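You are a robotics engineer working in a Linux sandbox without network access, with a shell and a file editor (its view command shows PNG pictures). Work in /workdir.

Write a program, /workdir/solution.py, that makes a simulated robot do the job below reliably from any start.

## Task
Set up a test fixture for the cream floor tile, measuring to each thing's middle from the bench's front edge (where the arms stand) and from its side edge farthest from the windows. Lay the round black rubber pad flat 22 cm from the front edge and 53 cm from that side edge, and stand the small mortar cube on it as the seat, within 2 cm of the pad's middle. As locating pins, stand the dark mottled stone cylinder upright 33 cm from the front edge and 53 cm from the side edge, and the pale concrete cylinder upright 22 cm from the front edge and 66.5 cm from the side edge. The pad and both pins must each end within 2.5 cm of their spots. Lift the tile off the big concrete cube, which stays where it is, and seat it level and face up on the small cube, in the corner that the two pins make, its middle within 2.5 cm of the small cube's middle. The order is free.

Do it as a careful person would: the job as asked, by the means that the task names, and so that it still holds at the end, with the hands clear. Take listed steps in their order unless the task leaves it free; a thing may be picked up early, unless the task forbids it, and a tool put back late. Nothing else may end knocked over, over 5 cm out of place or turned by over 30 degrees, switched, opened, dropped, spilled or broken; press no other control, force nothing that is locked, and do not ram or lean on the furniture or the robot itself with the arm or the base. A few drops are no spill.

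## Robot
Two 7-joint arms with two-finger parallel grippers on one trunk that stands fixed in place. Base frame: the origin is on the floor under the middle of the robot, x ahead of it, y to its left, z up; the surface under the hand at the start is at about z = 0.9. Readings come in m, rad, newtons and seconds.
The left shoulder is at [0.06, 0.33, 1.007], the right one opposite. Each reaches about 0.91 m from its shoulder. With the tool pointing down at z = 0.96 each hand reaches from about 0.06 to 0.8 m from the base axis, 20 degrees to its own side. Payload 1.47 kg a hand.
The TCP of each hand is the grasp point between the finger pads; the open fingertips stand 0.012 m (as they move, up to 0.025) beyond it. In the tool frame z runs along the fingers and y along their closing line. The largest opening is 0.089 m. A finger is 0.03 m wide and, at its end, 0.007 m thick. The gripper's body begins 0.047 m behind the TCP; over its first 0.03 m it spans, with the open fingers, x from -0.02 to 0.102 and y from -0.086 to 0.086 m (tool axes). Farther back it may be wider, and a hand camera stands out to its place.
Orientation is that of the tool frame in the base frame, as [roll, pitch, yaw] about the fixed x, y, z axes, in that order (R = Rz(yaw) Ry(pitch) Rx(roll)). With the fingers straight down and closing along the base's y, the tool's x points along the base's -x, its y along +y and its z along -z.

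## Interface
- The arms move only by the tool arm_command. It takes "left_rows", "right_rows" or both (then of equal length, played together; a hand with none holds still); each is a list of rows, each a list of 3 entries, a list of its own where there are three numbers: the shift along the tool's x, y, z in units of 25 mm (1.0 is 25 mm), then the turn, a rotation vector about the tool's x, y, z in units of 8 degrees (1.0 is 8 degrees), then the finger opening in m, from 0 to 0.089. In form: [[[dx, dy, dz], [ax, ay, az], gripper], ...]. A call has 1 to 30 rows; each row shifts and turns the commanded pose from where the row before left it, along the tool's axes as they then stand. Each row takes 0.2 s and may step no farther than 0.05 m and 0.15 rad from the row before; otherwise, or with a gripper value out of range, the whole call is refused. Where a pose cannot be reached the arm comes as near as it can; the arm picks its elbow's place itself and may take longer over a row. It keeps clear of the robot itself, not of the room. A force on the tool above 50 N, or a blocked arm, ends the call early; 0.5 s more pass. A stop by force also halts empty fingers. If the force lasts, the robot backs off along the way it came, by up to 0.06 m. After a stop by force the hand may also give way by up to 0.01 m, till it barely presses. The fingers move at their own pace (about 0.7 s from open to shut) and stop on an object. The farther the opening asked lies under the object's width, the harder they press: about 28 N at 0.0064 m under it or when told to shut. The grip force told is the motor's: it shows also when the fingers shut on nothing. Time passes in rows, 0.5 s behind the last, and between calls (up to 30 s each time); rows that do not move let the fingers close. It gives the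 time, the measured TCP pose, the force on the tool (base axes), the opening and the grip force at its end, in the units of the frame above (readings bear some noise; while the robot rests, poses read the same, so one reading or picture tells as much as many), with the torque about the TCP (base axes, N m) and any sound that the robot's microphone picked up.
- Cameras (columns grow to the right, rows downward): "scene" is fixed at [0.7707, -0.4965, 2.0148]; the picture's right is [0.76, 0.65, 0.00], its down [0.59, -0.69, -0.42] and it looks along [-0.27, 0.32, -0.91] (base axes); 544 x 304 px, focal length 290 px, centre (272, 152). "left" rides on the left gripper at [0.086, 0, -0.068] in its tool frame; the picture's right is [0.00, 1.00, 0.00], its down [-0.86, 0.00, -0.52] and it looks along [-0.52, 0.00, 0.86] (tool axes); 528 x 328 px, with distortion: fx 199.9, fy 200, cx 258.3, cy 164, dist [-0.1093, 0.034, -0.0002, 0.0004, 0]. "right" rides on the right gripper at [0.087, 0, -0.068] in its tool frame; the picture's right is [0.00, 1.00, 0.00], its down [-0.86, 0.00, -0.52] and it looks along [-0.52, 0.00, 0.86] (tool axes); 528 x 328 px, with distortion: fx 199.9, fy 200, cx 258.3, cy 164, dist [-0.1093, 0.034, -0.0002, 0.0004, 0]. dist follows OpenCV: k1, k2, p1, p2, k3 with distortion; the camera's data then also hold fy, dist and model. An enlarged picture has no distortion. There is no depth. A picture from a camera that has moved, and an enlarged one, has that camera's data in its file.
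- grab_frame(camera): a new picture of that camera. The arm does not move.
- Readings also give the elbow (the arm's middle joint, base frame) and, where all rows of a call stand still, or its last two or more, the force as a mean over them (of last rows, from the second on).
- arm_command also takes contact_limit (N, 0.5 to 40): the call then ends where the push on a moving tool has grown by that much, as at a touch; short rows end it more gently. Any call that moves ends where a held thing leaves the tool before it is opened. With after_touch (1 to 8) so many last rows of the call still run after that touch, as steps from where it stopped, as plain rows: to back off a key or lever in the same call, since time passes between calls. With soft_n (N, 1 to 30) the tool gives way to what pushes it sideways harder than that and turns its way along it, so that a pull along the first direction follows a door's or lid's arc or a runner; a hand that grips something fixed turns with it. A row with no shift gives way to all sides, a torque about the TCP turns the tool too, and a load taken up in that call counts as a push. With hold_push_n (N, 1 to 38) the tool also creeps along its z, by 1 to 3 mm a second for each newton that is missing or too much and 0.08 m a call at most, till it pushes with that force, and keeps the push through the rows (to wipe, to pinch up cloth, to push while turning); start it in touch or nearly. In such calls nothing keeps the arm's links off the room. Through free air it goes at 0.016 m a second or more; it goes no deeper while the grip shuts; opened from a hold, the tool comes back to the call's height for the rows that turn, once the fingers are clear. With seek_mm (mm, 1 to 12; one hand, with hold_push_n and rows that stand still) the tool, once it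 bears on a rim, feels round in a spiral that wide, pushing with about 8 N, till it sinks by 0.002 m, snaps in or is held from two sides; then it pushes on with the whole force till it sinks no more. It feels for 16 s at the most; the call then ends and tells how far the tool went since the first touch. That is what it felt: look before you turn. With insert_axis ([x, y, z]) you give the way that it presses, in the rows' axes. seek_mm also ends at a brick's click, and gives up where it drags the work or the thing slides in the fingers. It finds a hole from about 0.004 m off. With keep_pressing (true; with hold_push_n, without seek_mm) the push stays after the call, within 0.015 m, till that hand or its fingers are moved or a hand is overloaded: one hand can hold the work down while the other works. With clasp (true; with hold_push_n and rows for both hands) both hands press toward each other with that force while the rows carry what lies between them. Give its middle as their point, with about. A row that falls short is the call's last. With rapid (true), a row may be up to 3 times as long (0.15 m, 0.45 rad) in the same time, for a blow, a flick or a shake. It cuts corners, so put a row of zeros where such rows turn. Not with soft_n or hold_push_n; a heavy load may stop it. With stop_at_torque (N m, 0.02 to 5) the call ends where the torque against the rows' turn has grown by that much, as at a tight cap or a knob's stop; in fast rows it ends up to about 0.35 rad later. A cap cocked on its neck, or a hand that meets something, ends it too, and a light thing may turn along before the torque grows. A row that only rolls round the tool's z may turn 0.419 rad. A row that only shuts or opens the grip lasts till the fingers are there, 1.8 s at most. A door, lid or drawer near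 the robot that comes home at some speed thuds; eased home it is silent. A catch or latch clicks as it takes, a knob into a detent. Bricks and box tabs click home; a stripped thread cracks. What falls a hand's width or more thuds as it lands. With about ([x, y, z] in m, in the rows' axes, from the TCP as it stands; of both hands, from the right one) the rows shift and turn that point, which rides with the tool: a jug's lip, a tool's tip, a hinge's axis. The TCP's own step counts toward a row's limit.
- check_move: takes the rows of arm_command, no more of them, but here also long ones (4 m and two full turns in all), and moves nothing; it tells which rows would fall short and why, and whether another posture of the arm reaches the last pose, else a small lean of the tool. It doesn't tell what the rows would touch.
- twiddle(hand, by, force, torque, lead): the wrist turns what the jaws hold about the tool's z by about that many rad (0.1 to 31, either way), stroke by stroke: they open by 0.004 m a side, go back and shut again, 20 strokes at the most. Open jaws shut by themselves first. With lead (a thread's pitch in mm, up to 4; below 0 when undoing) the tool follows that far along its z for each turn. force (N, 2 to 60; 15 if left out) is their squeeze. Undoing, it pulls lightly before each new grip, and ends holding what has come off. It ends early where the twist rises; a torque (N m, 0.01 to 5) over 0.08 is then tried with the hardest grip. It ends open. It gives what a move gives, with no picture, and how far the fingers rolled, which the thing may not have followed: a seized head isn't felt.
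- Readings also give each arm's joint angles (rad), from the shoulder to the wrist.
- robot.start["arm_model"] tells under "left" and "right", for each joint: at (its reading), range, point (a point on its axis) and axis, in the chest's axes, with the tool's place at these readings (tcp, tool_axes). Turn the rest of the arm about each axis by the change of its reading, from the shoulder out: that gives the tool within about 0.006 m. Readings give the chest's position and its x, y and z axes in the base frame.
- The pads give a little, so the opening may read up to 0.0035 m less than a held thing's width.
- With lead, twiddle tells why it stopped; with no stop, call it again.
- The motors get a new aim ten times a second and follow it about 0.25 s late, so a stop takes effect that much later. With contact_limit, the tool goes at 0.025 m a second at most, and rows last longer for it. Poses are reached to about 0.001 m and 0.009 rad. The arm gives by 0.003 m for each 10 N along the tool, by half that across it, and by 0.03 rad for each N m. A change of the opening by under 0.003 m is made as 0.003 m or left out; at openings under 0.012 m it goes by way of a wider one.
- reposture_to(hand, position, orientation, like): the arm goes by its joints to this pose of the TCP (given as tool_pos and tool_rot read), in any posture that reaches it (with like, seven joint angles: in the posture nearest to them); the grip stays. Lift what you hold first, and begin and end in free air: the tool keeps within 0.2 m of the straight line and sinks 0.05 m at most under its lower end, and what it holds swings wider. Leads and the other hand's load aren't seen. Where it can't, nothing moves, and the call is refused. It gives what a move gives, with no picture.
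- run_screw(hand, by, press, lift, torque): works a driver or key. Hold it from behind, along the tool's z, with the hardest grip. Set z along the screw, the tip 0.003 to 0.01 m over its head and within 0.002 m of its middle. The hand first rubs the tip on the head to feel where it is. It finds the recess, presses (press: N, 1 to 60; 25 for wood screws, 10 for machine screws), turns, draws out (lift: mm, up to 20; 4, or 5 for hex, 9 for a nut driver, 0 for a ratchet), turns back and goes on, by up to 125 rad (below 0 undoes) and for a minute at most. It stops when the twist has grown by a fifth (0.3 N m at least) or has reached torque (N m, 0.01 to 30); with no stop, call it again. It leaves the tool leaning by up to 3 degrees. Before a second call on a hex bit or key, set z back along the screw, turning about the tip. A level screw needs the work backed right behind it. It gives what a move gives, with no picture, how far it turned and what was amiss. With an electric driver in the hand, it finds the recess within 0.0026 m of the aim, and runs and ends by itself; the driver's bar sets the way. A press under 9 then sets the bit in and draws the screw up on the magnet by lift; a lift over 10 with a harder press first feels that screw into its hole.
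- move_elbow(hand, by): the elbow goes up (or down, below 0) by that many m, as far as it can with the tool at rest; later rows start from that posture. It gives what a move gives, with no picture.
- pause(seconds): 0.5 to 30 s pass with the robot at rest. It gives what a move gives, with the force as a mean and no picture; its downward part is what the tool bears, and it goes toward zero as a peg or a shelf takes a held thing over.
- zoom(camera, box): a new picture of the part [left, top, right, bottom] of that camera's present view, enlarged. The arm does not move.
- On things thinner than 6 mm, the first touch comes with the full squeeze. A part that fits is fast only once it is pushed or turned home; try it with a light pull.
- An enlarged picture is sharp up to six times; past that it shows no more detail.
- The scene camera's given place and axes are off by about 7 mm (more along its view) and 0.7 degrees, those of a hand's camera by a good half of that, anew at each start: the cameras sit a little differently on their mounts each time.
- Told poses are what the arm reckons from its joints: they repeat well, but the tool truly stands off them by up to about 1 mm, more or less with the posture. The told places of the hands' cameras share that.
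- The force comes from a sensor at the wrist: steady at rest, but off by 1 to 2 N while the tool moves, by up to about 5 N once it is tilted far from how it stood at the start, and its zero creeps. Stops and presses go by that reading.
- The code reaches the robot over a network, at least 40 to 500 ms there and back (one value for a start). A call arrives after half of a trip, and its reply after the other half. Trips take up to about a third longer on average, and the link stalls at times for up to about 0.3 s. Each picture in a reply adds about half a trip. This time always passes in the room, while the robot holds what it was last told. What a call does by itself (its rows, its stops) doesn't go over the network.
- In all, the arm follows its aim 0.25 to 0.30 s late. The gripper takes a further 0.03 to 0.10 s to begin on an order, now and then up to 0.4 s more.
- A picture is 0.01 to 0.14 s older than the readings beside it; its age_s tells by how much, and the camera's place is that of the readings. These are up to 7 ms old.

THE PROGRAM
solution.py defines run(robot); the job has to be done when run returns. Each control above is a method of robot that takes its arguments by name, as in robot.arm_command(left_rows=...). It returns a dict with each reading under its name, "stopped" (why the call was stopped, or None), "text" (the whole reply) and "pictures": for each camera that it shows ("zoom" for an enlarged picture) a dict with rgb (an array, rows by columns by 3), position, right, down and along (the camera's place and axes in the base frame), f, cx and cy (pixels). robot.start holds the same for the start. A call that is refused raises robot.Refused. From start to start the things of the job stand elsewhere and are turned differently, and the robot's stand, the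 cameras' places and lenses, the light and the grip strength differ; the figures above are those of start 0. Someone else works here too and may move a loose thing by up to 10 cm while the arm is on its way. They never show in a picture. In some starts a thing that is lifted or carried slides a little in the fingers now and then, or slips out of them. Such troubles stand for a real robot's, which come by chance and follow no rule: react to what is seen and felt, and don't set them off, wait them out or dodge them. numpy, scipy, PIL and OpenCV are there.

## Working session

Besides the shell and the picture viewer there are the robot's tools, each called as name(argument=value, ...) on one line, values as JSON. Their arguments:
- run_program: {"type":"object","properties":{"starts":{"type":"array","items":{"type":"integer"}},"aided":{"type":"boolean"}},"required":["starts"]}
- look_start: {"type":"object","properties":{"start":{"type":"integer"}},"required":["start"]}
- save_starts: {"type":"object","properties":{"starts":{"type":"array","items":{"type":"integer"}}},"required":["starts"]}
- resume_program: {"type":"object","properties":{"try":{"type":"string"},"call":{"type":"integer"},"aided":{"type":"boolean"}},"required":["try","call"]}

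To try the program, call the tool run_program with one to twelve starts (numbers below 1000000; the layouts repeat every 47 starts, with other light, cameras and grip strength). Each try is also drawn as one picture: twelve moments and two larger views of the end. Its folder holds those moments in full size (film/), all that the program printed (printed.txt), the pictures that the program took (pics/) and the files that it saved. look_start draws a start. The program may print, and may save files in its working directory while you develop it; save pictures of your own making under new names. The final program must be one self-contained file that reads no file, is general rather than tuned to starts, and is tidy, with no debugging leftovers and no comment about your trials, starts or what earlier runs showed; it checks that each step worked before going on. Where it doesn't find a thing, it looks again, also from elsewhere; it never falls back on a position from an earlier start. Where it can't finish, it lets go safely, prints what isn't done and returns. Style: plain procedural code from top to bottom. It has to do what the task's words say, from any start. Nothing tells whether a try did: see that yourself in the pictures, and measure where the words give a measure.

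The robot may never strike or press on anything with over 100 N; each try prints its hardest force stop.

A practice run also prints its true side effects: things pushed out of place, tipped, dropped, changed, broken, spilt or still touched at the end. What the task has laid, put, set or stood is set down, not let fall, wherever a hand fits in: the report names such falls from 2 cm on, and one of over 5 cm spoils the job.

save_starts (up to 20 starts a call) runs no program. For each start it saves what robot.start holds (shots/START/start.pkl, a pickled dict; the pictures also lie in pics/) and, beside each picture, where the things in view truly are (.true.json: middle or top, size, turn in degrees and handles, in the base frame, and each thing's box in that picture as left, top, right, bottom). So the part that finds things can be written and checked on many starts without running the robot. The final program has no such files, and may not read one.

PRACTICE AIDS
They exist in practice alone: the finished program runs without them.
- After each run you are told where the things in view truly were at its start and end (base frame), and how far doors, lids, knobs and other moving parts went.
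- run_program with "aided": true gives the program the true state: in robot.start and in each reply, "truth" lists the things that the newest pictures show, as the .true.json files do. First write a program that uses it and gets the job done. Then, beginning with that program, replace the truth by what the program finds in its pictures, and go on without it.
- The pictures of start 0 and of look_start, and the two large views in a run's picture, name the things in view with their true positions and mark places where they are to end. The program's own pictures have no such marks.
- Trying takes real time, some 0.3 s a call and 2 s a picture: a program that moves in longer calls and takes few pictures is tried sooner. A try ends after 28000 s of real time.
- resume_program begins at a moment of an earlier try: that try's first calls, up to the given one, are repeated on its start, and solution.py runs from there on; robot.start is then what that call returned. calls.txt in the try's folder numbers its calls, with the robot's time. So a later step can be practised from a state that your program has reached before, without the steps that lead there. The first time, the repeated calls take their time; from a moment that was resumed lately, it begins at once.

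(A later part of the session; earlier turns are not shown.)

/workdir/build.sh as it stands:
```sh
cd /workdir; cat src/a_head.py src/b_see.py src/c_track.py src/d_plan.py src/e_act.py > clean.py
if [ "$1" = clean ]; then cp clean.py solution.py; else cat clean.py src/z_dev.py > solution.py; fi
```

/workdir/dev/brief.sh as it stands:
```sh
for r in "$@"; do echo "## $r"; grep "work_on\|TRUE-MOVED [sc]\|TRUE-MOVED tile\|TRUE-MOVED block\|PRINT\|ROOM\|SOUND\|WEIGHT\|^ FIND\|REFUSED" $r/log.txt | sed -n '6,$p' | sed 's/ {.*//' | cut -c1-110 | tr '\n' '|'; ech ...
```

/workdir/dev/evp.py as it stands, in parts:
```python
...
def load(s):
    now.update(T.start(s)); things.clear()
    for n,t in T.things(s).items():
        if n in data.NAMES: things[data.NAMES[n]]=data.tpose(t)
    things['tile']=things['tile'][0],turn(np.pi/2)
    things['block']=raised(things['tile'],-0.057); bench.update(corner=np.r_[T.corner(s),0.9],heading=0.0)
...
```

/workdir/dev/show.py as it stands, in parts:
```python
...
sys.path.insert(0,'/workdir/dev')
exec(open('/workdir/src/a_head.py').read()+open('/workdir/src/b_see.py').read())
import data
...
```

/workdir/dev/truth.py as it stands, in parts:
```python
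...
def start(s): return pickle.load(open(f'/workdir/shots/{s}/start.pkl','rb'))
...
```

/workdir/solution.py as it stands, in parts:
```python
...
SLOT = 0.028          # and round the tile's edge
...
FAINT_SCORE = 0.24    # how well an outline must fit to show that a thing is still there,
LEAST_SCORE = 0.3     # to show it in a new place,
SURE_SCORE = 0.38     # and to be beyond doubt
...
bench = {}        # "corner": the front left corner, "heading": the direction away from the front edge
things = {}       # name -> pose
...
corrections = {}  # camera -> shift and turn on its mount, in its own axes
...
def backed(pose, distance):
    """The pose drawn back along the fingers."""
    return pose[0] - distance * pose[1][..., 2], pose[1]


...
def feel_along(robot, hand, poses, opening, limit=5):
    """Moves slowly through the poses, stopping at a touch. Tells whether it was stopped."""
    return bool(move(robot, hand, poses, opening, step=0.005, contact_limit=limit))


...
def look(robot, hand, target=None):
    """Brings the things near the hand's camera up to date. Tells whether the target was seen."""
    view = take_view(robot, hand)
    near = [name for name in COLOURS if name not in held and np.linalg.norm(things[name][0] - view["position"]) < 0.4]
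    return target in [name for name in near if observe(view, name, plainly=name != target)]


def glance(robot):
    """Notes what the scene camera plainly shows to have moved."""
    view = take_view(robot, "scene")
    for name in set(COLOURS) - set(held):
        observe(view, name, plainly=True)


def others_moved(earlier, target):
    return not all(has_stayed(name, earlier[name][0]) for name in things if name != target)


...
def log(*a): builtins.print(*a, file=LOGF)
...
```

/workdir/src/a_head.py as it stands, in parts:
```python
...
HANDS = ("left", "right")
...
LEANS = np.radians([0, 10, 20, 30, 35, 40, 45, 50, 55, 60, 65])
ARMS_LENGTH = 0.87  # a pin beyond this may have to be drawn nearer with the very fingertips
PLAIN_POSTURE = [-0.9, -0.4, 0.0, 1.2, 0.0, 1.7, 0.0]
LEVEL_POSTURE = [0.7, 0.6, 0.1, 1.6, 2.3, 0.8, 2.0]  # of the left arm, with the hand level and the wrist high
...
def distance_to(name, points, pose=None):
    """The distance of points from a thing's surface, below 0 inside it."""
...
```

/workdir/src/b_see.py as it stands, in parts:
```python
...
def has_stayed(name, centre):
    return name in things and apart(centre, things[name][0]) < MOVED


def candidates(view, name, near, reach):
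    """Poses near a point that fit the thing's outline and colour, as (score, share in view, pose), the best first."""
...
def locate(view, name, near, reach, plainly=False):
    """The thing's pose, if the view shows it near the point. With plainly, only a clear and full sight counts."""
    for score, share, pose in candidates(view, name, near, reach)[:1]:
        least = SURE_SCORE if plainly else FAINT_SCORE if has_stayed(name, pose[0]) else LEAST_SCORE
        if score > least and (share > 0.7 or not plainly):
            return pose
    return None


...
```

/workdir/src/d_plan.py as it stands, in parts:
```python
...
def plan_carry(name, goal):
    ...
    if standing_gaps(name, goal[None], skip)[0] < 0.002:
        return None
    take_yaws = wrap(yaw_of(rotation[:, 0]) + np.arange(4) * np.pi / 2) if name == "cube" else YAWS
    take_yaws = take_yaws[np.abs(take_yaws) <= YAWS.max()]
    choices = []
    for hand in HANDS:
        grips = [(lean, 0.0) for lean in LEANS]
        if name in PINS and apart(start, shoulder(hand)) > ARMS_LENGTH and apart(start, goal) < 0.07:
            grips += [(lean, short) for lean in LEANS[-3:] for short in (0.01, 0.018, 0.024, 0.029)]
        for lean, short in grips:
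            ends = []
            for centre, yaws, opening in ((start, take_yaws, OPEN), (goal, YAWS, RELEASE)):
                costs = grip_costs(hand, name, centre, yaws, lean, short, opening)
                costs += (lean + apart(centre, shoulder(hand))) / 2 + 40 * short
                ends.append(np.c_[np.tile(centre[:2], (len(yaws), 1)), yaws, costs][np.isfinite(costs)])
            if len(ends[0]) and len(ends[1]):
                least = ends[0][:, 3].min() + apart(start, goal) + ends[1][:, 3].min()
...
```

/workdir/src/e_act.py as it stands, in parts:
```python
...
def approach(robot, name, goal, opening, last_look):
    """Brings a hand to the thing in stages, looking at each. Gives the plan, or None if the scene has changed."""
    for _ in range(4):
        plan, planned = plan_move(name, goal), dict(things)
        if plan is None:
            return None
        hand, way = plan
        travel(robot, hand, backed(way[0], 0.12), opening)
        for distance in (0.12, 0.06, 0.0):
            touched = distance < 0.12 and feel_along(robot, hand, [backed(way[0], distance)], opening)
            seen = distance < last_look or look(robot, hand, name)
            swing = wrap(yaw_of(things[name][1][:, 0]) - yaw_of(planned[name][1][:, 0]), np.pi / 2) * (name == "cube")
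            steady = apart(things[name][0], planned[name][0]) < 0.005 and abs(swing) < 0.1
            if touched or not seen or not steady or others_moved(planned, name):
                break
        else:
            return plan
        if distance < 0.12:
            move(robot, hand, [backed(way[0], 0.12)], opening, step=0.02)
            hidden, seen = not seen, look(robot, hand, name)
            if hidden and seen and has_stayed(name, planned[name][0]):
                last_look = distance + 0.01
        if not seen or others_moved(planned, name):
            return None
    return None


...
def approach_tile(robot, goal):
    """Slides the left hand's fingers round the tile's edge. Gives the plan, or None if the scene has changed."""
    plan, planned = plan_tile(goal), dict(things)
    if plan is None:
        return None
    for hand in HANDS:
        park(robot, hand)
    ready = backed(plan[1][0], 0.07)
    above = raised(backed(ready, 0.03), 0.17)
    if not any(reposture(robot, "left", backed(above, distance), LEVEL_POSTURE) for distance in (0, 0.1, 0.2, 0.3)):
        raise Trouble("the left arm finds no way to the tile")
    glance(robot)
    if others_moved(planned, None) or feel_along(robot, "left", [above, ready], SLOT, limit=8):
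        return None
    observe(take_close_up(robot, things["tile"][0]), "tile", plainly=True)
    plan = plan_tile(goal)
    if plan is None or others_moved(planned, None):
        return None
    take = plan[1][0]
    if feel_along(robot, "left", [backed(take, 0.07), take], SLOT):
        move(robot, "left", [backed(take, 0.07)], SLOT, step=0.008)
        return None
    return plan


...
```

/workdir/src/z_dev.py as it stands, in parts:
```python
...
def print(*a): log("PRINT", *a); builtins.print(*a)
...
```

```bash
cd /workdir; awk '/work_on pad/{f=1} /work_on cube/{f=0} f' runs/016_start31/log.txt | cut -c1-190 | grep -v "      force \|see conc\|see stone\|see tile" | head -50; echo; awk '/work_on pad/{f=1} /work_on cube/{f=0} f' runs/015_start31/log.txt | cut -c1-190 | grep "plan\|TRUE"
```

```text
== work_on pad {'tile': [159, 868], 'block': [159, 868], 'pad': [98, 235], 'stone pin': [330, 531], 'concrete pin': [543, 657], 'cube': [237, 263]}
 plan pad [98, 235] -> [220, 530] ('left', 'lean 0', 'yaw', array([-68., -68.]), [[199, 478]]) 0.0s
 plan pad [98, 235] -> [220, 530] ('left', 'lean 0', 'yaw', array([-68., -68.]), [[199, 478]]) 0.0s
   c54 t95.2 left [72, 171] z144 err [-1.  1. -0.] 0.3 F [0.0, 0.1, 0.1] o 0.0596 0.1 
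  view #21 left c55
     see pad 0.59/0.86 [96, 234] shift 3 ERR [-1.  1.  0.] next 0.59
     see cube none
   c56 t98.5 left [73, 172] z84 err [ 0. -0. -1.] 0.2 F [0.0, 0.2, 0.4] o 0.0596 0.0 
  view #22 left c57
     see pad 0.46/0.66 [96, 236] shift 2 ERR [-1. -1.  0.] next 0.46
     see cube none
   TRUE-MOVED pad [97, 235] [160, 192] 0.906 58.0 0
   c58 t101.9 left [73, 173] z25 err [ 0. -1.  1.] 0.3 F [0.2, 0.4, 0.3] o 0.0596 0.0 
   TRUE-MOVED pad [160, 192] [183, 206] 0.906 74.0 0
   TRUE-MOVED cube [236, 261] [242, 265] 0.925 20.0 0
   c59 t105.3 left [98, 233] z26 err [-0. -0.  1.] 0.5 F [-2.6, 2.5, 3.3] o 0.0596 0.1 
  view #23 scene c60
     see cube 0.43/1.00 [244, 266] shift 7 ERR [ 2. -1.  0.] next 0.43
     see pad 0.67/0.69 [185, 207] shift 104 ERR [ 2. -1.  0.] next 0.50
   TRUE-MOVED pad [183, 206] [187, 221] 0.906 89.0 0
   TRUE-MOVED cube [242, 265] [254, 272] 0.925 26.0 0
   c61 t109.5 left [122, 295] z23 err [-1. -0. -1.] 0.2 F [0.1, 0.2, 0.3] o 0.0596 0.1 
  view #24 scene c62
     see cube 0.47/1.00 [256, 273] shift 21 ERR [ 2. -1.  0.] next 0.23
     see pad 0.66/0.65 [189, 223] shift 133 ERR [ 2. -2.  0.] next 0.21
   c63 t112.7 left [120, 289] z143 err [-1.  0. -0.] 0.3 F [0.0, 0.1, -0.3] o 0.0596 0.1 
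  view #25 left c64
     see pad 0.52/0.85 [186, 225] shift 130 ERR [-1. -4.  0.] next 0.22
     see cube 0.50/0.99 [252, 272] shift 4 ERR [-2. -0.  0.] next 0.50
   c65 t114.6 left [120, 289] z270 err [1. 0. 0.] 0.1 F [0.5, -0.1, 0.3] o 0.0596 0.2 
   c66 t116.5 left [-92, -21] z350 err [-1.  1.  0.] 0.1 F [-0.2, -0.2, 0.0] o 0.0596 0.0 
  view #26 scene c67
     see pad 0.73/0.87 [189, 223] shift 4 ERR [ 2. -2.  0.] next 0.73
     see cube 0.44/0.94 [255, 274] shift 4 ERR [ 1. -2.  0.] next 0.44
== work_on pad {'tile': [159, 868], 'block': [159, 868], 'pad': [186, 225], 'stone pin': [330, 531], 'concrete pin': [543, 657], 'cube': [252, 272]}
 plan pad [186, 225] -> [220, 530] None 0.2s
 plan pad [186, 225] -> [220, 530] None 0.2s
 plan pad [186, 225] -> [220, 530] ('left', 'lean 0', 'yaw', array([-84., -84.]), [[214, 474]]) 0.0s
 plan pad [186, 225] -> [220, 530] None 0.2s
 plan pad [186, 225] -> [220, 530] ('left', 'lean 0', 'yaw', array([-84., -84.]), [[214, 474]]) 0.0s
 ROOM cube [380, 270] 1s
 plan cube [252, 272] -> [380, 270] ('left', 'lean 10', 'yaw', array([26.,  0.]), [[252, 272], [316, 286], [380, 270]]) 0.5s
   c68 t122.3 left [233, 282] z152 err [ 0. -0. -0.] 0.2 F [0.2, -0.2, 0.6] o 0.0884 0.0 
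  view #27 left c69
     see pad 0.62/0.78 [189, 222] shift 4 ERR [ 2. -1.  0.] next 0.62
     see cube 0.52/1.00 [254, 272] shift 2 ERR [-0. -0.  0.] next 0.52
   c70 t125.8 left [242, 277] z93 err [-0. -0. -1.] 0.2 F [0.2, -0.3, 0.4] o 0.0884 0.1 
  view #28 left c71
     see pad 0.49/0.64 [191, 223] shift 3 ERR [ 4. -2.  0.] next 0.49
     see cube 0.46/1.00 [254, 272] shift 0 ERR [ 0. -0.  0.] next 0.46

 plan pad [99, 235] -> [220, 530] ('left', 'lean 0', 'yaw', array([-67., -67.]), [[199, 478]]) 0.0s
 plan pad [99, 235] -> [220, 530] ('left', 'lean 0', 'yaw', array([-67., -67.]), [[199, 478]]) 0.0s
   TRUE-MOVED pad [97, 235] [120, 286] 0.906 61.0 0
   TRUE-MOVED pad [120, 286] [145, 347] 0.907 63.0 0
   TRUE-MOVED pad [145, 347] [170, 408] 0.906 63.0 0
   TRUE-MOVED pad [170, 408] [195, 470] 0.906 64.0 0
   TRUE-MOVED pad [195, 470] [220, 530] 0.906 65.0 0
```

```bash
cd /workdir; python3 - <<'EOF'
def edit(p, pairs):
    s=open(p).read()
    for old,new in pairs:
        assert s.count(old)==1,(p,old)
        s=s.replace(old,new)
    open(p,'w').write(s)
edit('src/b_see.py',[
('''    """The thing's pose, if the view shows it near the point. With plainly, only a clear and full sight counts."""
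    for score, share, pose in candidates(view, name, near, reach)[:1]:
        least = SURE_SCORE if plainly else FAINT_SCORE if has_stayed(name, pose[0]) else LEAST_SCORE
        if score > least and (share > 0.7 or not plainly):
            return pose
''','''    """The thing's pose, if the view shows it near the point. With plainly, only a sight beyond doubt counts."""
    for score, share, pose in candidates(view, name, near, reach)[:1]:
        least = FAINT_SCORE if has_stayed(name, pose[0]) else LEAST_SCORE
        if score > (SURE_SCORE + max(0.7 - share, 0) if plainly else least):
            return pose
'''),
])
edit('src/e_act.py',[
('''            seen = distance < last_look or look(robot, hand, name)
''','''            if distance < last_look:
                glance(robot)
            seen = distance < last_look or look(robot, hand, name)
'''),
('''    if feel_along(robot, "left", [backed(take, 0.07), take], SLOT):
''','''    touched = feel_along(robot, "left", [backed(take, 0.07), take], SLOT)
    glance(robot)
    if touched or others_moved(planned, None):
'''),
])
EOF
cat > src/z_resume.py <<'EOF'

# ======== RESUME HOOK
def survey(robot):
    e = pickle.load(open("/workdir/runs/%s/log.pkl" % RESUME[0], "rb"))[RESUME[1]]
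    things.update(e["known"]); bench.update(e["bench"]); corrections.update(e["corrections"])
_run2 = run
def run(robot):
    first = pickle.load(open("/workdir/shots/%s/start.pkl" % RESUME[0].split("start")[1], "rb"))
    robot.start["pictures"] = first["pictures"]
    for k in first: robot.start.setdefault(k, first[k])
    _run2(robot)
EOF
cat > dev/resume.sh <<'EOF'
cd /workdir; bash build.sh; echo "RESUME = ('$1', $2)" >> solution.py; cat src/z_resume.py >> solution.py
EOF
bash dev/resume.sh 015_start33 53; grep -n "view #53\|view #52" runs/015_start33/log.txt; sed -n 143,148p runs/015_start33/calls.txt
```

```text
342:  view #52 right c144
350:  view #53 scene c147
143 275.7 s arm_command
144 275.9 s grab_frame
145 277.7 s arm_command
146 280.3 s reposture_to
147 280.5 s grab_frame
148 290.6 s grab_frame
```

resume_program(try="015_start33", call=146, aided=true)

```text
start 33: the program ran to its end; ended at 445 s after 89 calls; force stops 0; side effects: none; picture: runs/017_start33/film.png
truly, at the start (base frame, m): capping pad middle [0.441, 0.3, 0.906], turned -90.0 degrees; far bench top top [1.235, -0.335, 0.9], turned -90.0 degrees; mortar cube middle [0.584, 0.261, 0.925], turned 24.0 degrees; rock core middle [0.501, 0.174, 0.95], turned 82.0 degrees; drilled concrete core middle [0.91, -0.203, 0.95], turned -64.0 degrees; floor tile middle [0.521, -0.34, 1.007], turned -90.0 degrees; concrete cube middle [0.521, -0.34, 0.95], turned -90.0 degrees
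truly, at the end (base frame, m): capping pad middle [0.595, 0.003, 0.906], turned -85.0 degrees; far bench top top [1.235, -0.335, 0.9], turned -90.0 degrees; mortar cube middle [0.596, 0.003, 0.938], turned -45.0 degrees; rock core middle [0.703, 0.004, 0.95], turned 68.0 degrees; drilled concrete core middle [0.596, -0.132, 0.95], turned 0.0 degrees; floor tile middle [0.594, -0.001, 0.97], turned -89.0 degrees
truly, parts that move: far bench front first drawer slides from 0 (shut) to 380 (open) mm: 0 at the start, 0 to 0 on the way, 0 at the end; far bench front second drawer slides from 0 (shut) to 380 (open) mm: 0 at the start, 0 to 0 on the way, 0 at the end
The fixture is set up.
```

```bash
cd /workdir; cat runs/017_start33/log.txt | cut -c1-170 | grep -v "      force \|see pad\|see cube\|see stone\|see tile\|None" | head -50
```

```text
  view #0 scene c1
     see concrete pin 0.57/1.00 [585, 670] shift 4 ERR [ 2. -1.  0.] next 0.57
== work_on concrete pin {'tile': [221, 533], 'block': [145, 871], 'pad': [222, 530], 'stone pin': [329, 528], 'concrete pin': [581, 668], 'cube': [222, 530]}
 plan concrete pin [380, 770] -> [220, 666] ('right', 'lean 20', 'yaw', array([15., 90.]), [[380, 770], [315, 763], [255, 718], [220, 666]]) 0.3s
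 plan concrete pin [380, 720] -> [220, 666] ('right', 'lean 20', 'yaw', array([15., 90.]), [[380, 720], [315, 708], [255, 708], [220, 666]]) 0.3s
 plan concrete pin [380, 820] -> [220, 666] ('right', 'lean 20', 'yaw', array([ 0., 90.]), [[380, 820], [315, 773], [255, 713]]) 0.6s
 plan concrete pin [340, 770] -> [220, 666] ('right', 'lean 10', 'yaw', array([15., 90.]), [[340, 770], [280, 748], [220, 688]]) 0.3s
 plan concrete pin [380, 870] -> [220, 666] ('right', 'lean 20', 'yaw', array([ 0., 90.]), [[380, 870], [330, 813], [270, 753], [225, 693]]) 0.5s
 plan concrete pin [340, 820] -> [220, 666] ('right', 'lean 10', 'yaw', array([ 0., 90.]), [[340, 820], [280, 758], [220, 698]]) 0.3s
 plan concrete pin [340, 870] -> [220, 666] ('right', 'lean 10', 'yaw', array([ 0., 90.]), [[340, 870], [310, 798], [250, 738], [220, 678]]) 0.3s
 plan concrete pin [420, 770] -> [220, 666] ('right', 'lean 20', 'yaw', array([15., 90.]), [[420, 770], [350, 763], [290, 733], [230, 703]]) 0.3s
 plan concrete pin [420, 720] -> [220, 666] ('right', 'lean 20', 'yaw', array([15., 90.]), [[420, 720], [350, 723], [290, 723], [230, 708]]) 0.5s
 plan concrete pin [380, 920] -> [220, 666] ('right', 'lean 20', 'yaw', array([ 0., 90.]), [[380, 920], [360, 853], [315, 793], [255, 733], [225, 673]]) 0.7s
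 plan concrete pin [420, 820] -> [220, 666] ('right', 'lean 20', 'yaw', array([ 0., 90.]), [[420, 820], [350, 788], [290, 728], [230, 698]]) 0.3s
 plan concrete pin [300, 820] -> [220, 666] ('right', 'lean 10', 'yaw', array([ 0., 90.]), [[300, 820], [260, 758], [215, 698]]) 0.5s
 plan concrete pin [420, 670] -> [220, 666] ('right', 'lean 20', 'yaw', array([15., 90.]), [[420, 670], [365, 683], [305, 698], [245, 698]]) 0.7s
 plan concrete pin [340, 920] -> [220, 666] ('right', 'lean 10', 'yaw', array([ 0., 90.]), [[340, 920], [310, 853], [265, 793], [220, 733], [220, 673]]) 0.4s
 plan concrete pin [300, 870] -> [220, 666] ('right', 'lean 0', 'yaw', array([ 0., 90.]), [[300, 870], [290, 813], [260, 753], [215, 693]]) 0.6s
 plan concrete pin [420, 870] -> [220, 666] ('right', 'lean 20', 'yaw', array([ 0., 90.]), [[420, 870], [365, 828], [305, 768], [245, 723], [220, 666]]) 0.3s
 plan concrete pin [380, 970] -> [220, 666] ('right', 'lean 20', 'yaw', array([ 0., 90.]), [[380, 970], [345, 908], [315, 848], [255, 788], [240, 728], [220, 666]]) 0.4s
 plan concrete pin [340, 970] -> [220, 666] ('right', 'lean 10', 'yaw', array([-15.,  90.]), [[340, 970], [310, 908], [310, 848], [265, 788], [250, 728], [221, 668]]) 0.5
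 plan concrete pin [300, 920] -> [220, 666] ('right', 'lean 10', 'yaw', array([ 0., 90.]), [[300, 920], [290, 853], [290, 793], [230, 733], [215, 673]]) 0.7s
 plan concrete pin [460, 720] -> [220, 666] ('right', 'lean 30', 'yaw', array([15., 90.]), [[460, 720], [400, 708], [340, 708], [280, 708], [220, 692]]) 0.5s
 ROOM concrete pin [537, 645] 10s
 plan concrete pin [581, 668] -> [537, 645] ('right', 'lean 65', 'yaw', array([15., 30.]), [[564, 673]]) 0.2s
   c2 t296.8 right [459, 701] z137 err [ 1.  0. -2.] 0.4 F [0.1, 0.3, -0.1] o 0.0889 0.1 
  view #1 right c3
     see concrete pin 0.56/1.00 [581, 667] shift 1 ERR [-1.  2.  0.] next 0.56
   c4 t300.3 right [511, 687] z114 err [-0. -0. -0.] 0.2 F [0.3, 0.0, 0.0] o 0.0889 0.0 
  view #2 right c5
     see concrete pin 0.53/1.00 [581, 668] shift 0 ERR [-1.  2.  0.] next 0.53
   c6 t304.2 right [563, 673] z89 err [-0.  0.  0.] 0.2 F [0.4, -0.2, -0.2] o 0.0889 0.0 
  view #3 right c7
     see concrete pin 0.46/1.00 [583, 668] shift 2 ERR [0. 1. 0.] next 0.46
   c9 t307.5 right [563, 674] z89  F [0.8, -0.8, 0.0] o 0.0536 25.1 
   c10 t309.1 right [563, 673] z106 err [-0.  0. -0.] 0.3 F [0.5, 0.3, -5.7] o 0.0536 24.6 
 WEIGHT concrete pin 5.5
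   c13 t313.4 right [543, 666] z106 err [ 0.  0. -0.] 0.2 F [0.5, 0.2, -5.1] o 0.0536 24.5 
  view #4 scene c15
   c16 t317.3 right [521, 654] z106 err [-0. -0. -1.] 0.2 F [0.7, 0.0, -5.5] o 0.0536 25.3 
  view #5 right c18
   c19 t322.1 right [521, 654] z89 err [0. 1. 7.] 0.2 F [1.1, 0.0, -2.8] o 0.0536 24.8 stopped in row 13 (right hand): the force on the tool changed by as much as was ask
   c20 t323.6 right [521, 654] z89  F [0.5, 0.5, 0.0] o 0.0723 0.1 
   c21 t325.8 right [450, 693] z156 err [-0.  0. -1.] 0.2 F [0.5, -0.7, -0.6] o 0.0723 0.1 
  view #6 right c22
     see concrete pin 0.53/1.00 [537, 643] shift 2 ERR [-2.  2.  0.] next 0.53
   c23 t328.7 right [450, 695] z269 err [ 1. -1. -1.] 0.1 F [0.6, 0.1, -0.5] o 0.0723 0.1 
   c24 t332.3 right [-96, 1132] z350 err [ 1.  0. -0.] 0.2 F [0.3, 0.6, 0.0] o 0.0723 0.1 
  view #7 scene c25
     see concrete pin 0.54/1.00 [540, 644] shift 4 ERR [2. 1. 0.] next 0.54
```

View /workdir/runs/017_start33/film.png

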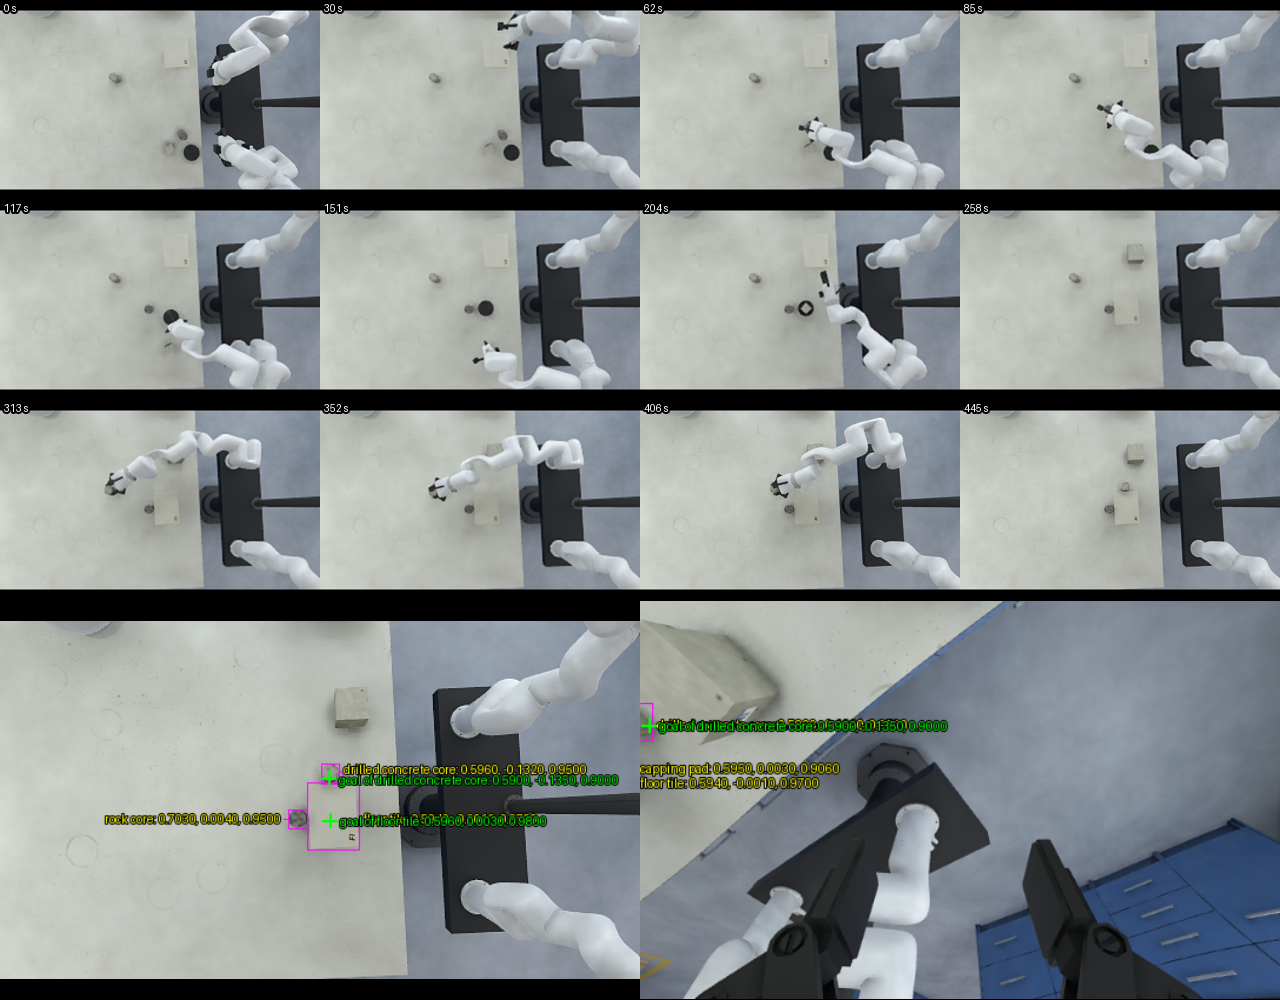

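```bash
cd /workdir; cat > dev/links.py <<'EOF'
import sys,glob,pickle
args=sys.argv[1:]; sys.argv=['x']
exec(open('/workdir/dev/show.py').read().split("if __name__")[0])
def joints(e,hand):
    m=e['arm_model'][hand]; q=e[hand+'_joint angles']; P=np.array(m['point'],float); A=np.array(m['axis'],float)
    for j in range(7):
        r=Rotation.from_rotvec(A[j]*(q[j]-m['at'][j])); P[j+1:]=P[j]+r.apply(P[j+1:]-P[j]); A[j+1:]=r.apply(A[j+1:]) if j<6 else A[j+1:]
    return P+e['chest position'],A
for d in args:
    L=pickle.load(open(d+'/log.pkl','rb')); worst=(9,)
    for i,e in enumerate(L):
        things.clear(); things.update(e['known'])
        for hand in HANDS:
            P,A=joints(e,hand)
            # forearm runs along joint 5's axis; elbow = joint 4
            a=A[4]; W=P[5]-A[5]*((P[5]-P[4])@A[5]); E=np.array(e[hand+'_elbow']); K=W-a*((W-E)@a)
            pts=np.vstack([np.linspace(K,W,12),np.linspace(E,K,3),np.linspace(P[1],E,8)]); 
            for n in things:
                if n in e['held']: continue
                g=distance_to(n,pts)
                if g.min()<worst[0]: worst=(round(g.min(),3),n,hand,i,int(g.argmin()),'E',E.round(3),'K',K.round(3),'W',W.round(3),'bench',round(pts[pts[:,0]>e['bench']['corner'][0]][:,2].min()-0.9,3))
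    print(d[5:],*worst)
EOF
python3 dev/links.py runs/01[3-7]_*
```

```text
Traceback (most recent call last):
  File "/workdir/dev/links.py", line 21, in <module>
    if g.min()<worst[0]: worst=(round(g.min(),3),n,hand,i,int(g.argmin()),'E',E.round(3),'K',K.round(3),'W',W.round(3),'bench',round(pts[pts[:,0]>e['bench']['corner'][0]][:,2].min()-0.9,3))
                                                                                                                                     ~~~~~~~~~~~~~~~~~~~~~~~~~~~~~~~~~~~~~~~~~~~~~~^^
ValueError: zero-size array to reduction operation minimum which has no identity
```

```bash
cd /workdir; sed -i "s/,'bench',round(pts\[pts.*$/)/" dev/links.py; python3 dev/links.py runs/01[3-7]_*
```

```text
013_start11 0.187 block right 86 11 E [ 0.309 -0.295  1.165] K [ 0.332 -0.307  1.238] W [ 0.645 -0.193  1.158]
013_start12 0.085 block right 59 11 E [ 0.315 -0.359  1.157] K [ 0.351 -0.367  1.226] W [ 0.654 -0.376  1.067]
013_start13 0.082 block right 55 11 E [ 0.342 -0.319  1.102] K [ 0.366 -0.33   1.175] W [ 0.69  -0.278  1.076]
013_start14 0.2 cube left 49 11 E [0.225 0.252 1.242] K [0.272 0.228 1.299] W [0.447 0.039 1.072]
013_start25 0.117 block right 60 11 E [ 0.312 -0.354  1.163] K [ 0.339 -0.365  1.235] W [ 0.66  -0.346  1.117]
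013_start4 0.105 block right 60 11 E [ 0.194 -0.337  1.273] K [ 0.246 -0.334  1.33 ] W [ 0.494 -0.269  1.103]
013_start5 0.184 block right 56 11 E [ 0.262 -0.341  1.226] K [ 0.289 -0.35   1.297] W [ 0.607 -0.288  1.184]
013_start6 0.153 block right 58 11 E [ 0.309 -0.346  1.169] K [ 0.33  -0.356  1.243] W [ 0.66  -0.335  1.153]
014_start15 0.176 block right 55 9 E [ 0.306 -0.284  1.168] K [ 0.331 -0.294  1.241] W [ 0.636 -0.165  1.152]
014_start17 0.183 block right 56 11 E [ 0.31  -0.355  1.167] K [ 0.324 -0.369  1.242] W [ 0.661 -0.354  1.183]
014_start18 0.12 tile right 61 11 E [ 0.323 -0.248  1.119] K [ 0.344 -0.242  1.194] W [ 0.658 -0.145  1.097]
014_start19 0.168 cube left 47 11 E [0.263 0.263 1.214] K [0.312 0.249 1.272] W [0.493 0.041 1.069]
014_start20 0.189 cube left 44 11 E [0.261 0.244 1.209] K [0.31  0.228 1.267] W [ 0.466 -0.007  1.072]
014_start21 0.118 tile left 57 11 E [0.332 0.246 1.093] K [0.357 0.261 1.165] W [0.657 0.112 1.094]
014_start22 0.104 block right 69 11 E [ 0.096 -0.511  1.24 ] K [ 0.148 -0.548  1.285] W [ 0.403 -0.413  1.101]
014_start23 0.085 block right 73 11 E [ 0.17  -0.46   1.251] K [ 0.227 -0.484  1.298] W [ 0.458 -0.347  1.084]
015_start24 0.156 block right 64 11 E [ 0.304 -0.353  1.176] K [ 0.326 -0.364  1.25 ] W [ 0.654 -0.341  1.153]
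015_start26 0.12 stone pin left 63 11 E [0.329 0.316 1.134] K [0.353 0.33  1.207] W [0.674 0.254 1.116]
015_start27 0.166 cube left 44 11 E [0.219 0.282 1.254] K [0.271 0.26  1.307] W [0.434 0.073 1.071]
015_start29 0.13 tile left 53 11 E [0.338 0.297 1.107] K [0.363 0.31  1.179] W [0.68  0.219 1.085]
015_start30 0.167 block right 61 10 E [ 0.305 -0.34   1.176] K [ 0.328 -0.352  1.249] W [ 0.654 -0.301  1.153]
015_start31 0.129 block right 58 11 E [ 0.301 -0.296  1.178] K [ 0.335 -0.3    1.248] W [ 0.628 -0.189  1.109]
015_start32 0.115 block right 59 9 E [ 0.336 -0.354  1.116] K [ 0.365 -0.391  1.177] W [ 0.679 -0.277  1.099]
015_start33 0.114 block right 51 11 E [ 0.285 -0.332  1.202] K [ 0.324 -0.338  1.268] W [ 0.615 -0.266  1.102]
016_start31 0.086 block right 71 11 E [ 0.21  -0.385  1.258] K [ 0.267 -0.392  1.311] W [ 0.494 -0.271  1.086]
016_start33 0.103 block right 52 9 E [ 0.326 -0.314  1.139] K [ 0.36  -0.321  1.209] W [ 0.665 -0.253  1.068]
017_start33 0.078 block right 3 7 E [ 0.35  -0.282  1.053] K [ 0.376 -0.294  1.125] W [ 0.692 -0.207  1.024]
```

```bash
cd /workdir; python3 - <<'EOF'
def edit(p, pairs):
    s=open(p).read()
    for old,new in pairs:
        assert s.count(old)==1,(p,old)
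        s=s.replace(old,new)
    open(p,'w').write(s)
edit('src/d_plan.py',[('for short in (0.01, 0.018, 0.024, 0.029)]','for short in PINCHES]')])
edit('src/a_head.py',[('''ARMS_LENGTH = 0.87  # a pin beyond this may have to be drawn nearer with the very fingertips
''','''ARMS_LENGTH = 0.87                     # a pin beyond this may have to be drawn nearer with the very fingertips,
PINCHES = (0.01, 0.018, 0.024, 0.029)  # by a hand that stops so much short of its usual grip
''')])
EOF
bash dev/resume.sh 015_start33 53; echo "PINCHES = (0.029,)" >> solution.py
```

```text
(no output)
```

resume_program(try="015_start33", call=146, aided=true)

```text
start 33: the program ran to its end; ended at 1010 s after 298 calls; force stops 0; side effects: none; picture: runs/018_start33/film.png
truly, at the start (base frame, m): capping pad middle [0.441, 0.3, 0.906], turned -90.0 degrees; far bench top top [1.235, -0.335, 0.9], turned -90.0 degrees; mortar cube middle [0.584, 0.261, 0.925], turned 24.0 degrees; rock core middle [0.501, 0.174, 0.95], turned 82.0 degrees; drilled concrete core middle [0.91, -0.203, 0.95], turned -64.0 degrees; floor tile middle [0.521, -0.34, 1.007], turned -90.0 degrees; concrete cube middle [0.521, -0.34, 0.95], turned -90.0 degrees
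truly, at the end (base frame, m): capping pad middle [0.595, 0.003, 0.906], turned -85.0 degrees; far bench top top [1.235, -0.335, 0.9], turned -90.0 degrees; rock core middle [0.703, 0.004, 0.95], turned 68.0 degrees; drilled concrete core middle [0.976, -0.121, 0.95], turned -60.0 degrees; floor tile middle [0.594, -0.001, 0.97], turned -89.0 degrees
truly, parts that move: far bench front second drawer slides from 0 (shut) to 380 (open) mm: 0 at the start, 0 to 0 on the way, 0 at the end
Trouble: there is no free way for the concrete pin
Trouble: there is no free way for the concrete pin
Trouble: there is no free way for the concrete pin
Trouble: there is no free way for the concrete pin
Not in place: concrete pin
```

```bash
cd /workdir; sed -n '/ROOM/,$p' runs/018_start33/log.txt | cut -c1-170 | grep -v "      force \|see pad\|see cube\|see stone\|see tile\|None\|view" | head -24
```

```text
 ROOM concrete pin [537, 645] 11s
 plan concrete pin [581, 668] -> [537, 645] ('right', 'lean 60', 'yaw', array([15., 15.]), [[545, 678]]) 0.1s
   c2 t297.0 right [445, 704] z144 err [ 1.  0. -2.] 0.4 F [0.3, 0.3, 0.0] o 0.0889 0.1 
     see concrete pin 0.55/1.00 [581, 668] shift 1 ERR [-2.  2.  0.] next 0.55
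   c4 t300.5 right [495, 691] z116 err [0. 0. 0.] 0.4 F [0.3, 0.4, -0.1] o 0.0889 0.0 
     see concrete pin 0.52/1.00 [581, 668] shift 1 ERR [-1.  2.  0.] next 0.52
   c6 t304.1 right [545, 678] z86 err [0. 0. 0.] 0.2 F [0.4, -0.2, -0.2] o 0.0889 0.0 
     see concrete pin 0.43/1.00 [582, 668] shift 1 ERR [-1.  1.  0.] next 0.43
   TRUE-MOVED concrete pin [583, 669] [599, 665] 0.95 -61.0 0
   c9 t307.4 right [545, 678] z86  F [-0.1, 0.0, -0.1] o 0.0 20.5 
 WEIGHT concrete pin 0.0
   c10 t309.3 right [545, 678] z86  F [-0.1, 0.3, 0.0] o 0.0715 0.1 
   c11 t311.6 right [470, 698] z160 err [ 0. -0. -1.] 0.1 F [0.6, -0.1, -0.4] o 0.0715 0.1 
     see concrete pin 0.54/1.00 [598, 663] shift 17 ERR [-1.  2.  0.] next 0.33
   c13 t313.6 right [471, 698] z270 err [1. 0. 0.] 0.2 F [0.4, 0.3, -0.4] o 0.0715 0.0 
   c14 t317.3 right [-97, 1132] z350 err [ 0. -0. -0.] 0.2 F [0.3, 0.3, -0.3] o 0.0715 0.1 
     see concrete pin 0.54/1.00 [599, 667] shift 4 ERR [ 1. -1.  0.] next 0.54
== work_on concrete pin {'tile': [221, 533], 'block': [145, 871], 'pad': [222, 530], 'stone pin': [329, 528], 'concrete pin': [598, 663], 'cube': [222, 530]}
 plan concrete pin [380, 770] -> [220, 666] ('right', 'lean 20', 'yaw', array([15., 90.]), [[380, 770], [315, 763], [255, 718], [220, 666]]) 0.3s
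 plan concrete pin [380, 720] -> [220, 666] ('right', 'lean 20', 'yaw', array([15., 90.]), [[380, 720], [315, 708], [255, 708], [220, 666]]) 0.3s
 plan concrete pin [380, 820] -> [220, 666] ('right', 'lean 20', 'yaw', array([ 0., 90.]), [[380, 820], [315, 773], [255, 713]]) 0.4s
 plan concrete pin [340, 770] -> [220, 666] ('right', 'lean 10', 'yaw', array([15., 90.]), [[340, 770], [280, 748], [220, 688]]) 0.3s
 plan concrete pin [380, 870] -> [220, 666] ('right', 'lean 20', 'yaw', array([ 0., 90.]), [[380, 870], [330, 813], [270, 753], [225, 693]]) 0.6s
 plan concrete pin [340, 820] -> [220, 666] ('right', 'lean 10', 'yaw', array([ 0., 90.]), [[340, 820], [280, 758], [220, 698]]) 0.3s
```

```bash
cd /workdir; bash dev/brief.sh runs/018_* | cut -c1-900; bash dev/resume.sh 015_start33 53; echo "PINCHES = (0.024,)" >> solution.py
```

```text
## runs/018_start33
 ROOM concrete pin [553, 641] 10s| WEIGHT concrete pin 0.0|== work_on concrete pin| ROOM concrete pin [553, 640] 7s| WEIGHT concrete pin 0.0|== work_on concrete pin| ROOM concrete pin [553, 639] 7s| WEIGHT concrete pin 0.0|== work_on concrete pin| ROOM concrete pin [554, 639] 7s| WEIGHT concrete pin 0.0|== work_on concrete pin| ROOM concrete pin [554, 639] 7s| WEIGHT concrete pin 0.0|== work_on concrete pin| ROOM concrete pin [554, 639] 8s| WEIGHT concrete pin 0.0|== work_on concrete pin| ROOM concrete pin [553, 638] 7s| WEIGHT concrete pin 0.0|== work_on concrete pin| ROOM concrete pin [554, 638] 8s| WEIGHT concrete pin 0.0|== work_on concrete pin| ROOM concrete pin [553, 637] 7s| WEIGHT concrete pin 0.0|== work_on concrete pin| ROOM concrete pin [553, 637] 8s| WEIGHT concrete pin 0.0|== work_on concrete pin| ROOM concrete pin [554, 637] 8s| WEIGHT concrete pin 0.0|== work_on concrete p
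```

resume_program(try="015_start33", call=146, aided=true)

```text
start 33: the program ran to its end; ended at 432 s after 84 calls; force stops 0; side effects: none; picture: runs/019_start33/film.png
truly, at the start (base frame, m): capping pad middle [0.441, 0.3, 0.906], turned -90.0 degrees; far bench top top [1.235, -0.335, 0.9], turned -90.0 degrees; mortar cube middle [0.584, 0.261, 0.925], turned 24.0 degrees; rock core middle [0.501, 0.174, 0.95], turned 82.0 degrees; drilled concrete core middle [0.91, -0.203, 0.95], turned -64.0 degrees; floor tile middle [0.521, -0.34, 1.007], turned -90.0 degrees; concrete cube middle [0.521, -0.34, 0.95], turned -90.0 degrees
truly, at the end (base frame, m): capping pad middle [0.595, 0.003, 0.906], turned -85.0 degrees; far bench top top [1.235, -0.335, 0.9], turned -90.0 degrees; rock core middle [0.703, 0.004, 0.95], turned 68.0 degrees; drilled concrete core middle [0.596, -0.132, 0.95], turned 8.0 degrees; floor tile middle [0.594, -0.001, 0.97], turned -89.0 degrees
truly, parts that move: far bench front second drawer slides from 0 (shut) to 380 (open) mm: 0 at the start, 0 to 0 on the way, 0 at the end; far bench front first drawer slides from 0 (shut) to 380 (open) mm: 0 at the start, 0 to 0 on the way, 0 at the end
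The concrete pin has slipped.
The fixture is set up.
```

```bash
cd /workdir; sed -n '/ROOM/,$p' runs/019_start33/log.txt | cut -c1-170 | grep -v "      force \|see pad\|see cube\|see stone\|see tile\|None\|view" | head -20
```

```text
 ROOM concrete pin [537, 645] 7s
 plan concrete pin [581, 668] -> [537, 645] ('right', 'lean 60', 'yaw', array([15., 15.]), [[550, 677]]) 0.1s
   c2 t293.3 right [451, 703] z146 err [ 1.  0. -1.] 0.3 F [0.1, 0.1, 0.1] o 0.0889 0.1 
     see concrete pin 0.54/1.00 [581, 668] shift 1 ERR [-2.  1.  0.] next 0.54
   c4 t296.8 right [499, 690] z115 err [-1. -0. -1.] 0.3 F [0.2, 0.1, 0.2] o 0.0889 0.0 
     see concrete pin 0.51/1.00 [581, 668] shift 0 ERR [-1.  1.  0.] next 0.51
   c6 t300.4 right [550, 677] z86 err [-0. -1.  0.] 0.5 F [0.2, -0.1, -0.1] o 0.0889 0.0 
     see concrete pin 0.43/1.00 [582, 669] shift 1 ERR [-0.  1.  0.] next 0.43
   c9 t303.6 right [550, 677] z87  F [1.4, 0.1, 0.1] o 0.0507 24.4 
   c10 t305.7 right [550, 676] z104 err [ 0.  0. -0.] 0.3 F [0.4, 0.3, -5.2] o 0.0507 25.2 
 WEIGHT concrete pin 5.1
   c13 t311.1 right [506, 653] z104 err [ 0.  0. -0.] 0.3 F [0.4, 0.3, -5.0] o 0.0507 24.8 
   c16 t315.8 right [507, 653] z86 err [0. 0. 7.] 0.5 F [0.9, -0.3, -2.4] o 0.0507 24.9 stopped in row 13 (right hand): the force on the tool changed by as much as was as
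   c17 t318.1 right [507, 653] z86  F [0.4, 0.2, -0.1] o 0.0723 0.1 
   c18 t320.5 right [431, 673] z160 err [-1.  0. -1.] 0.1 F [0.2, 0.3, -0.1] o 0.0723 0.0 
     see concrete pin 0.54/1.00 [538, 643] shift 2 ERR [-2.  2.  0.] next 0.54
   c20 t322.4 right [430, 672] z271 err [-1.  1.  1.] 0.1 F [-0.1, 0.2, 0.0] o 0.0723 0.0 
   c21 t326.0 right [-96, 1132] z350 err [ 1. -0. -0.] 0.2 F [-0.2, 0.3, 0.1] o 0.0723 0.0 
     see concrete pin 0.54/1.00 [541, 645] shift 4 ERR [ 1. -0.  0.] next 0.54
== work_on concrete pin {'tile': [221, 533], 'block': [145, 871], 'pad': [222, 530], 'stone pin': [329, 528], 'concrete pin': [538, 643], 'cube': [222, 530]}
```

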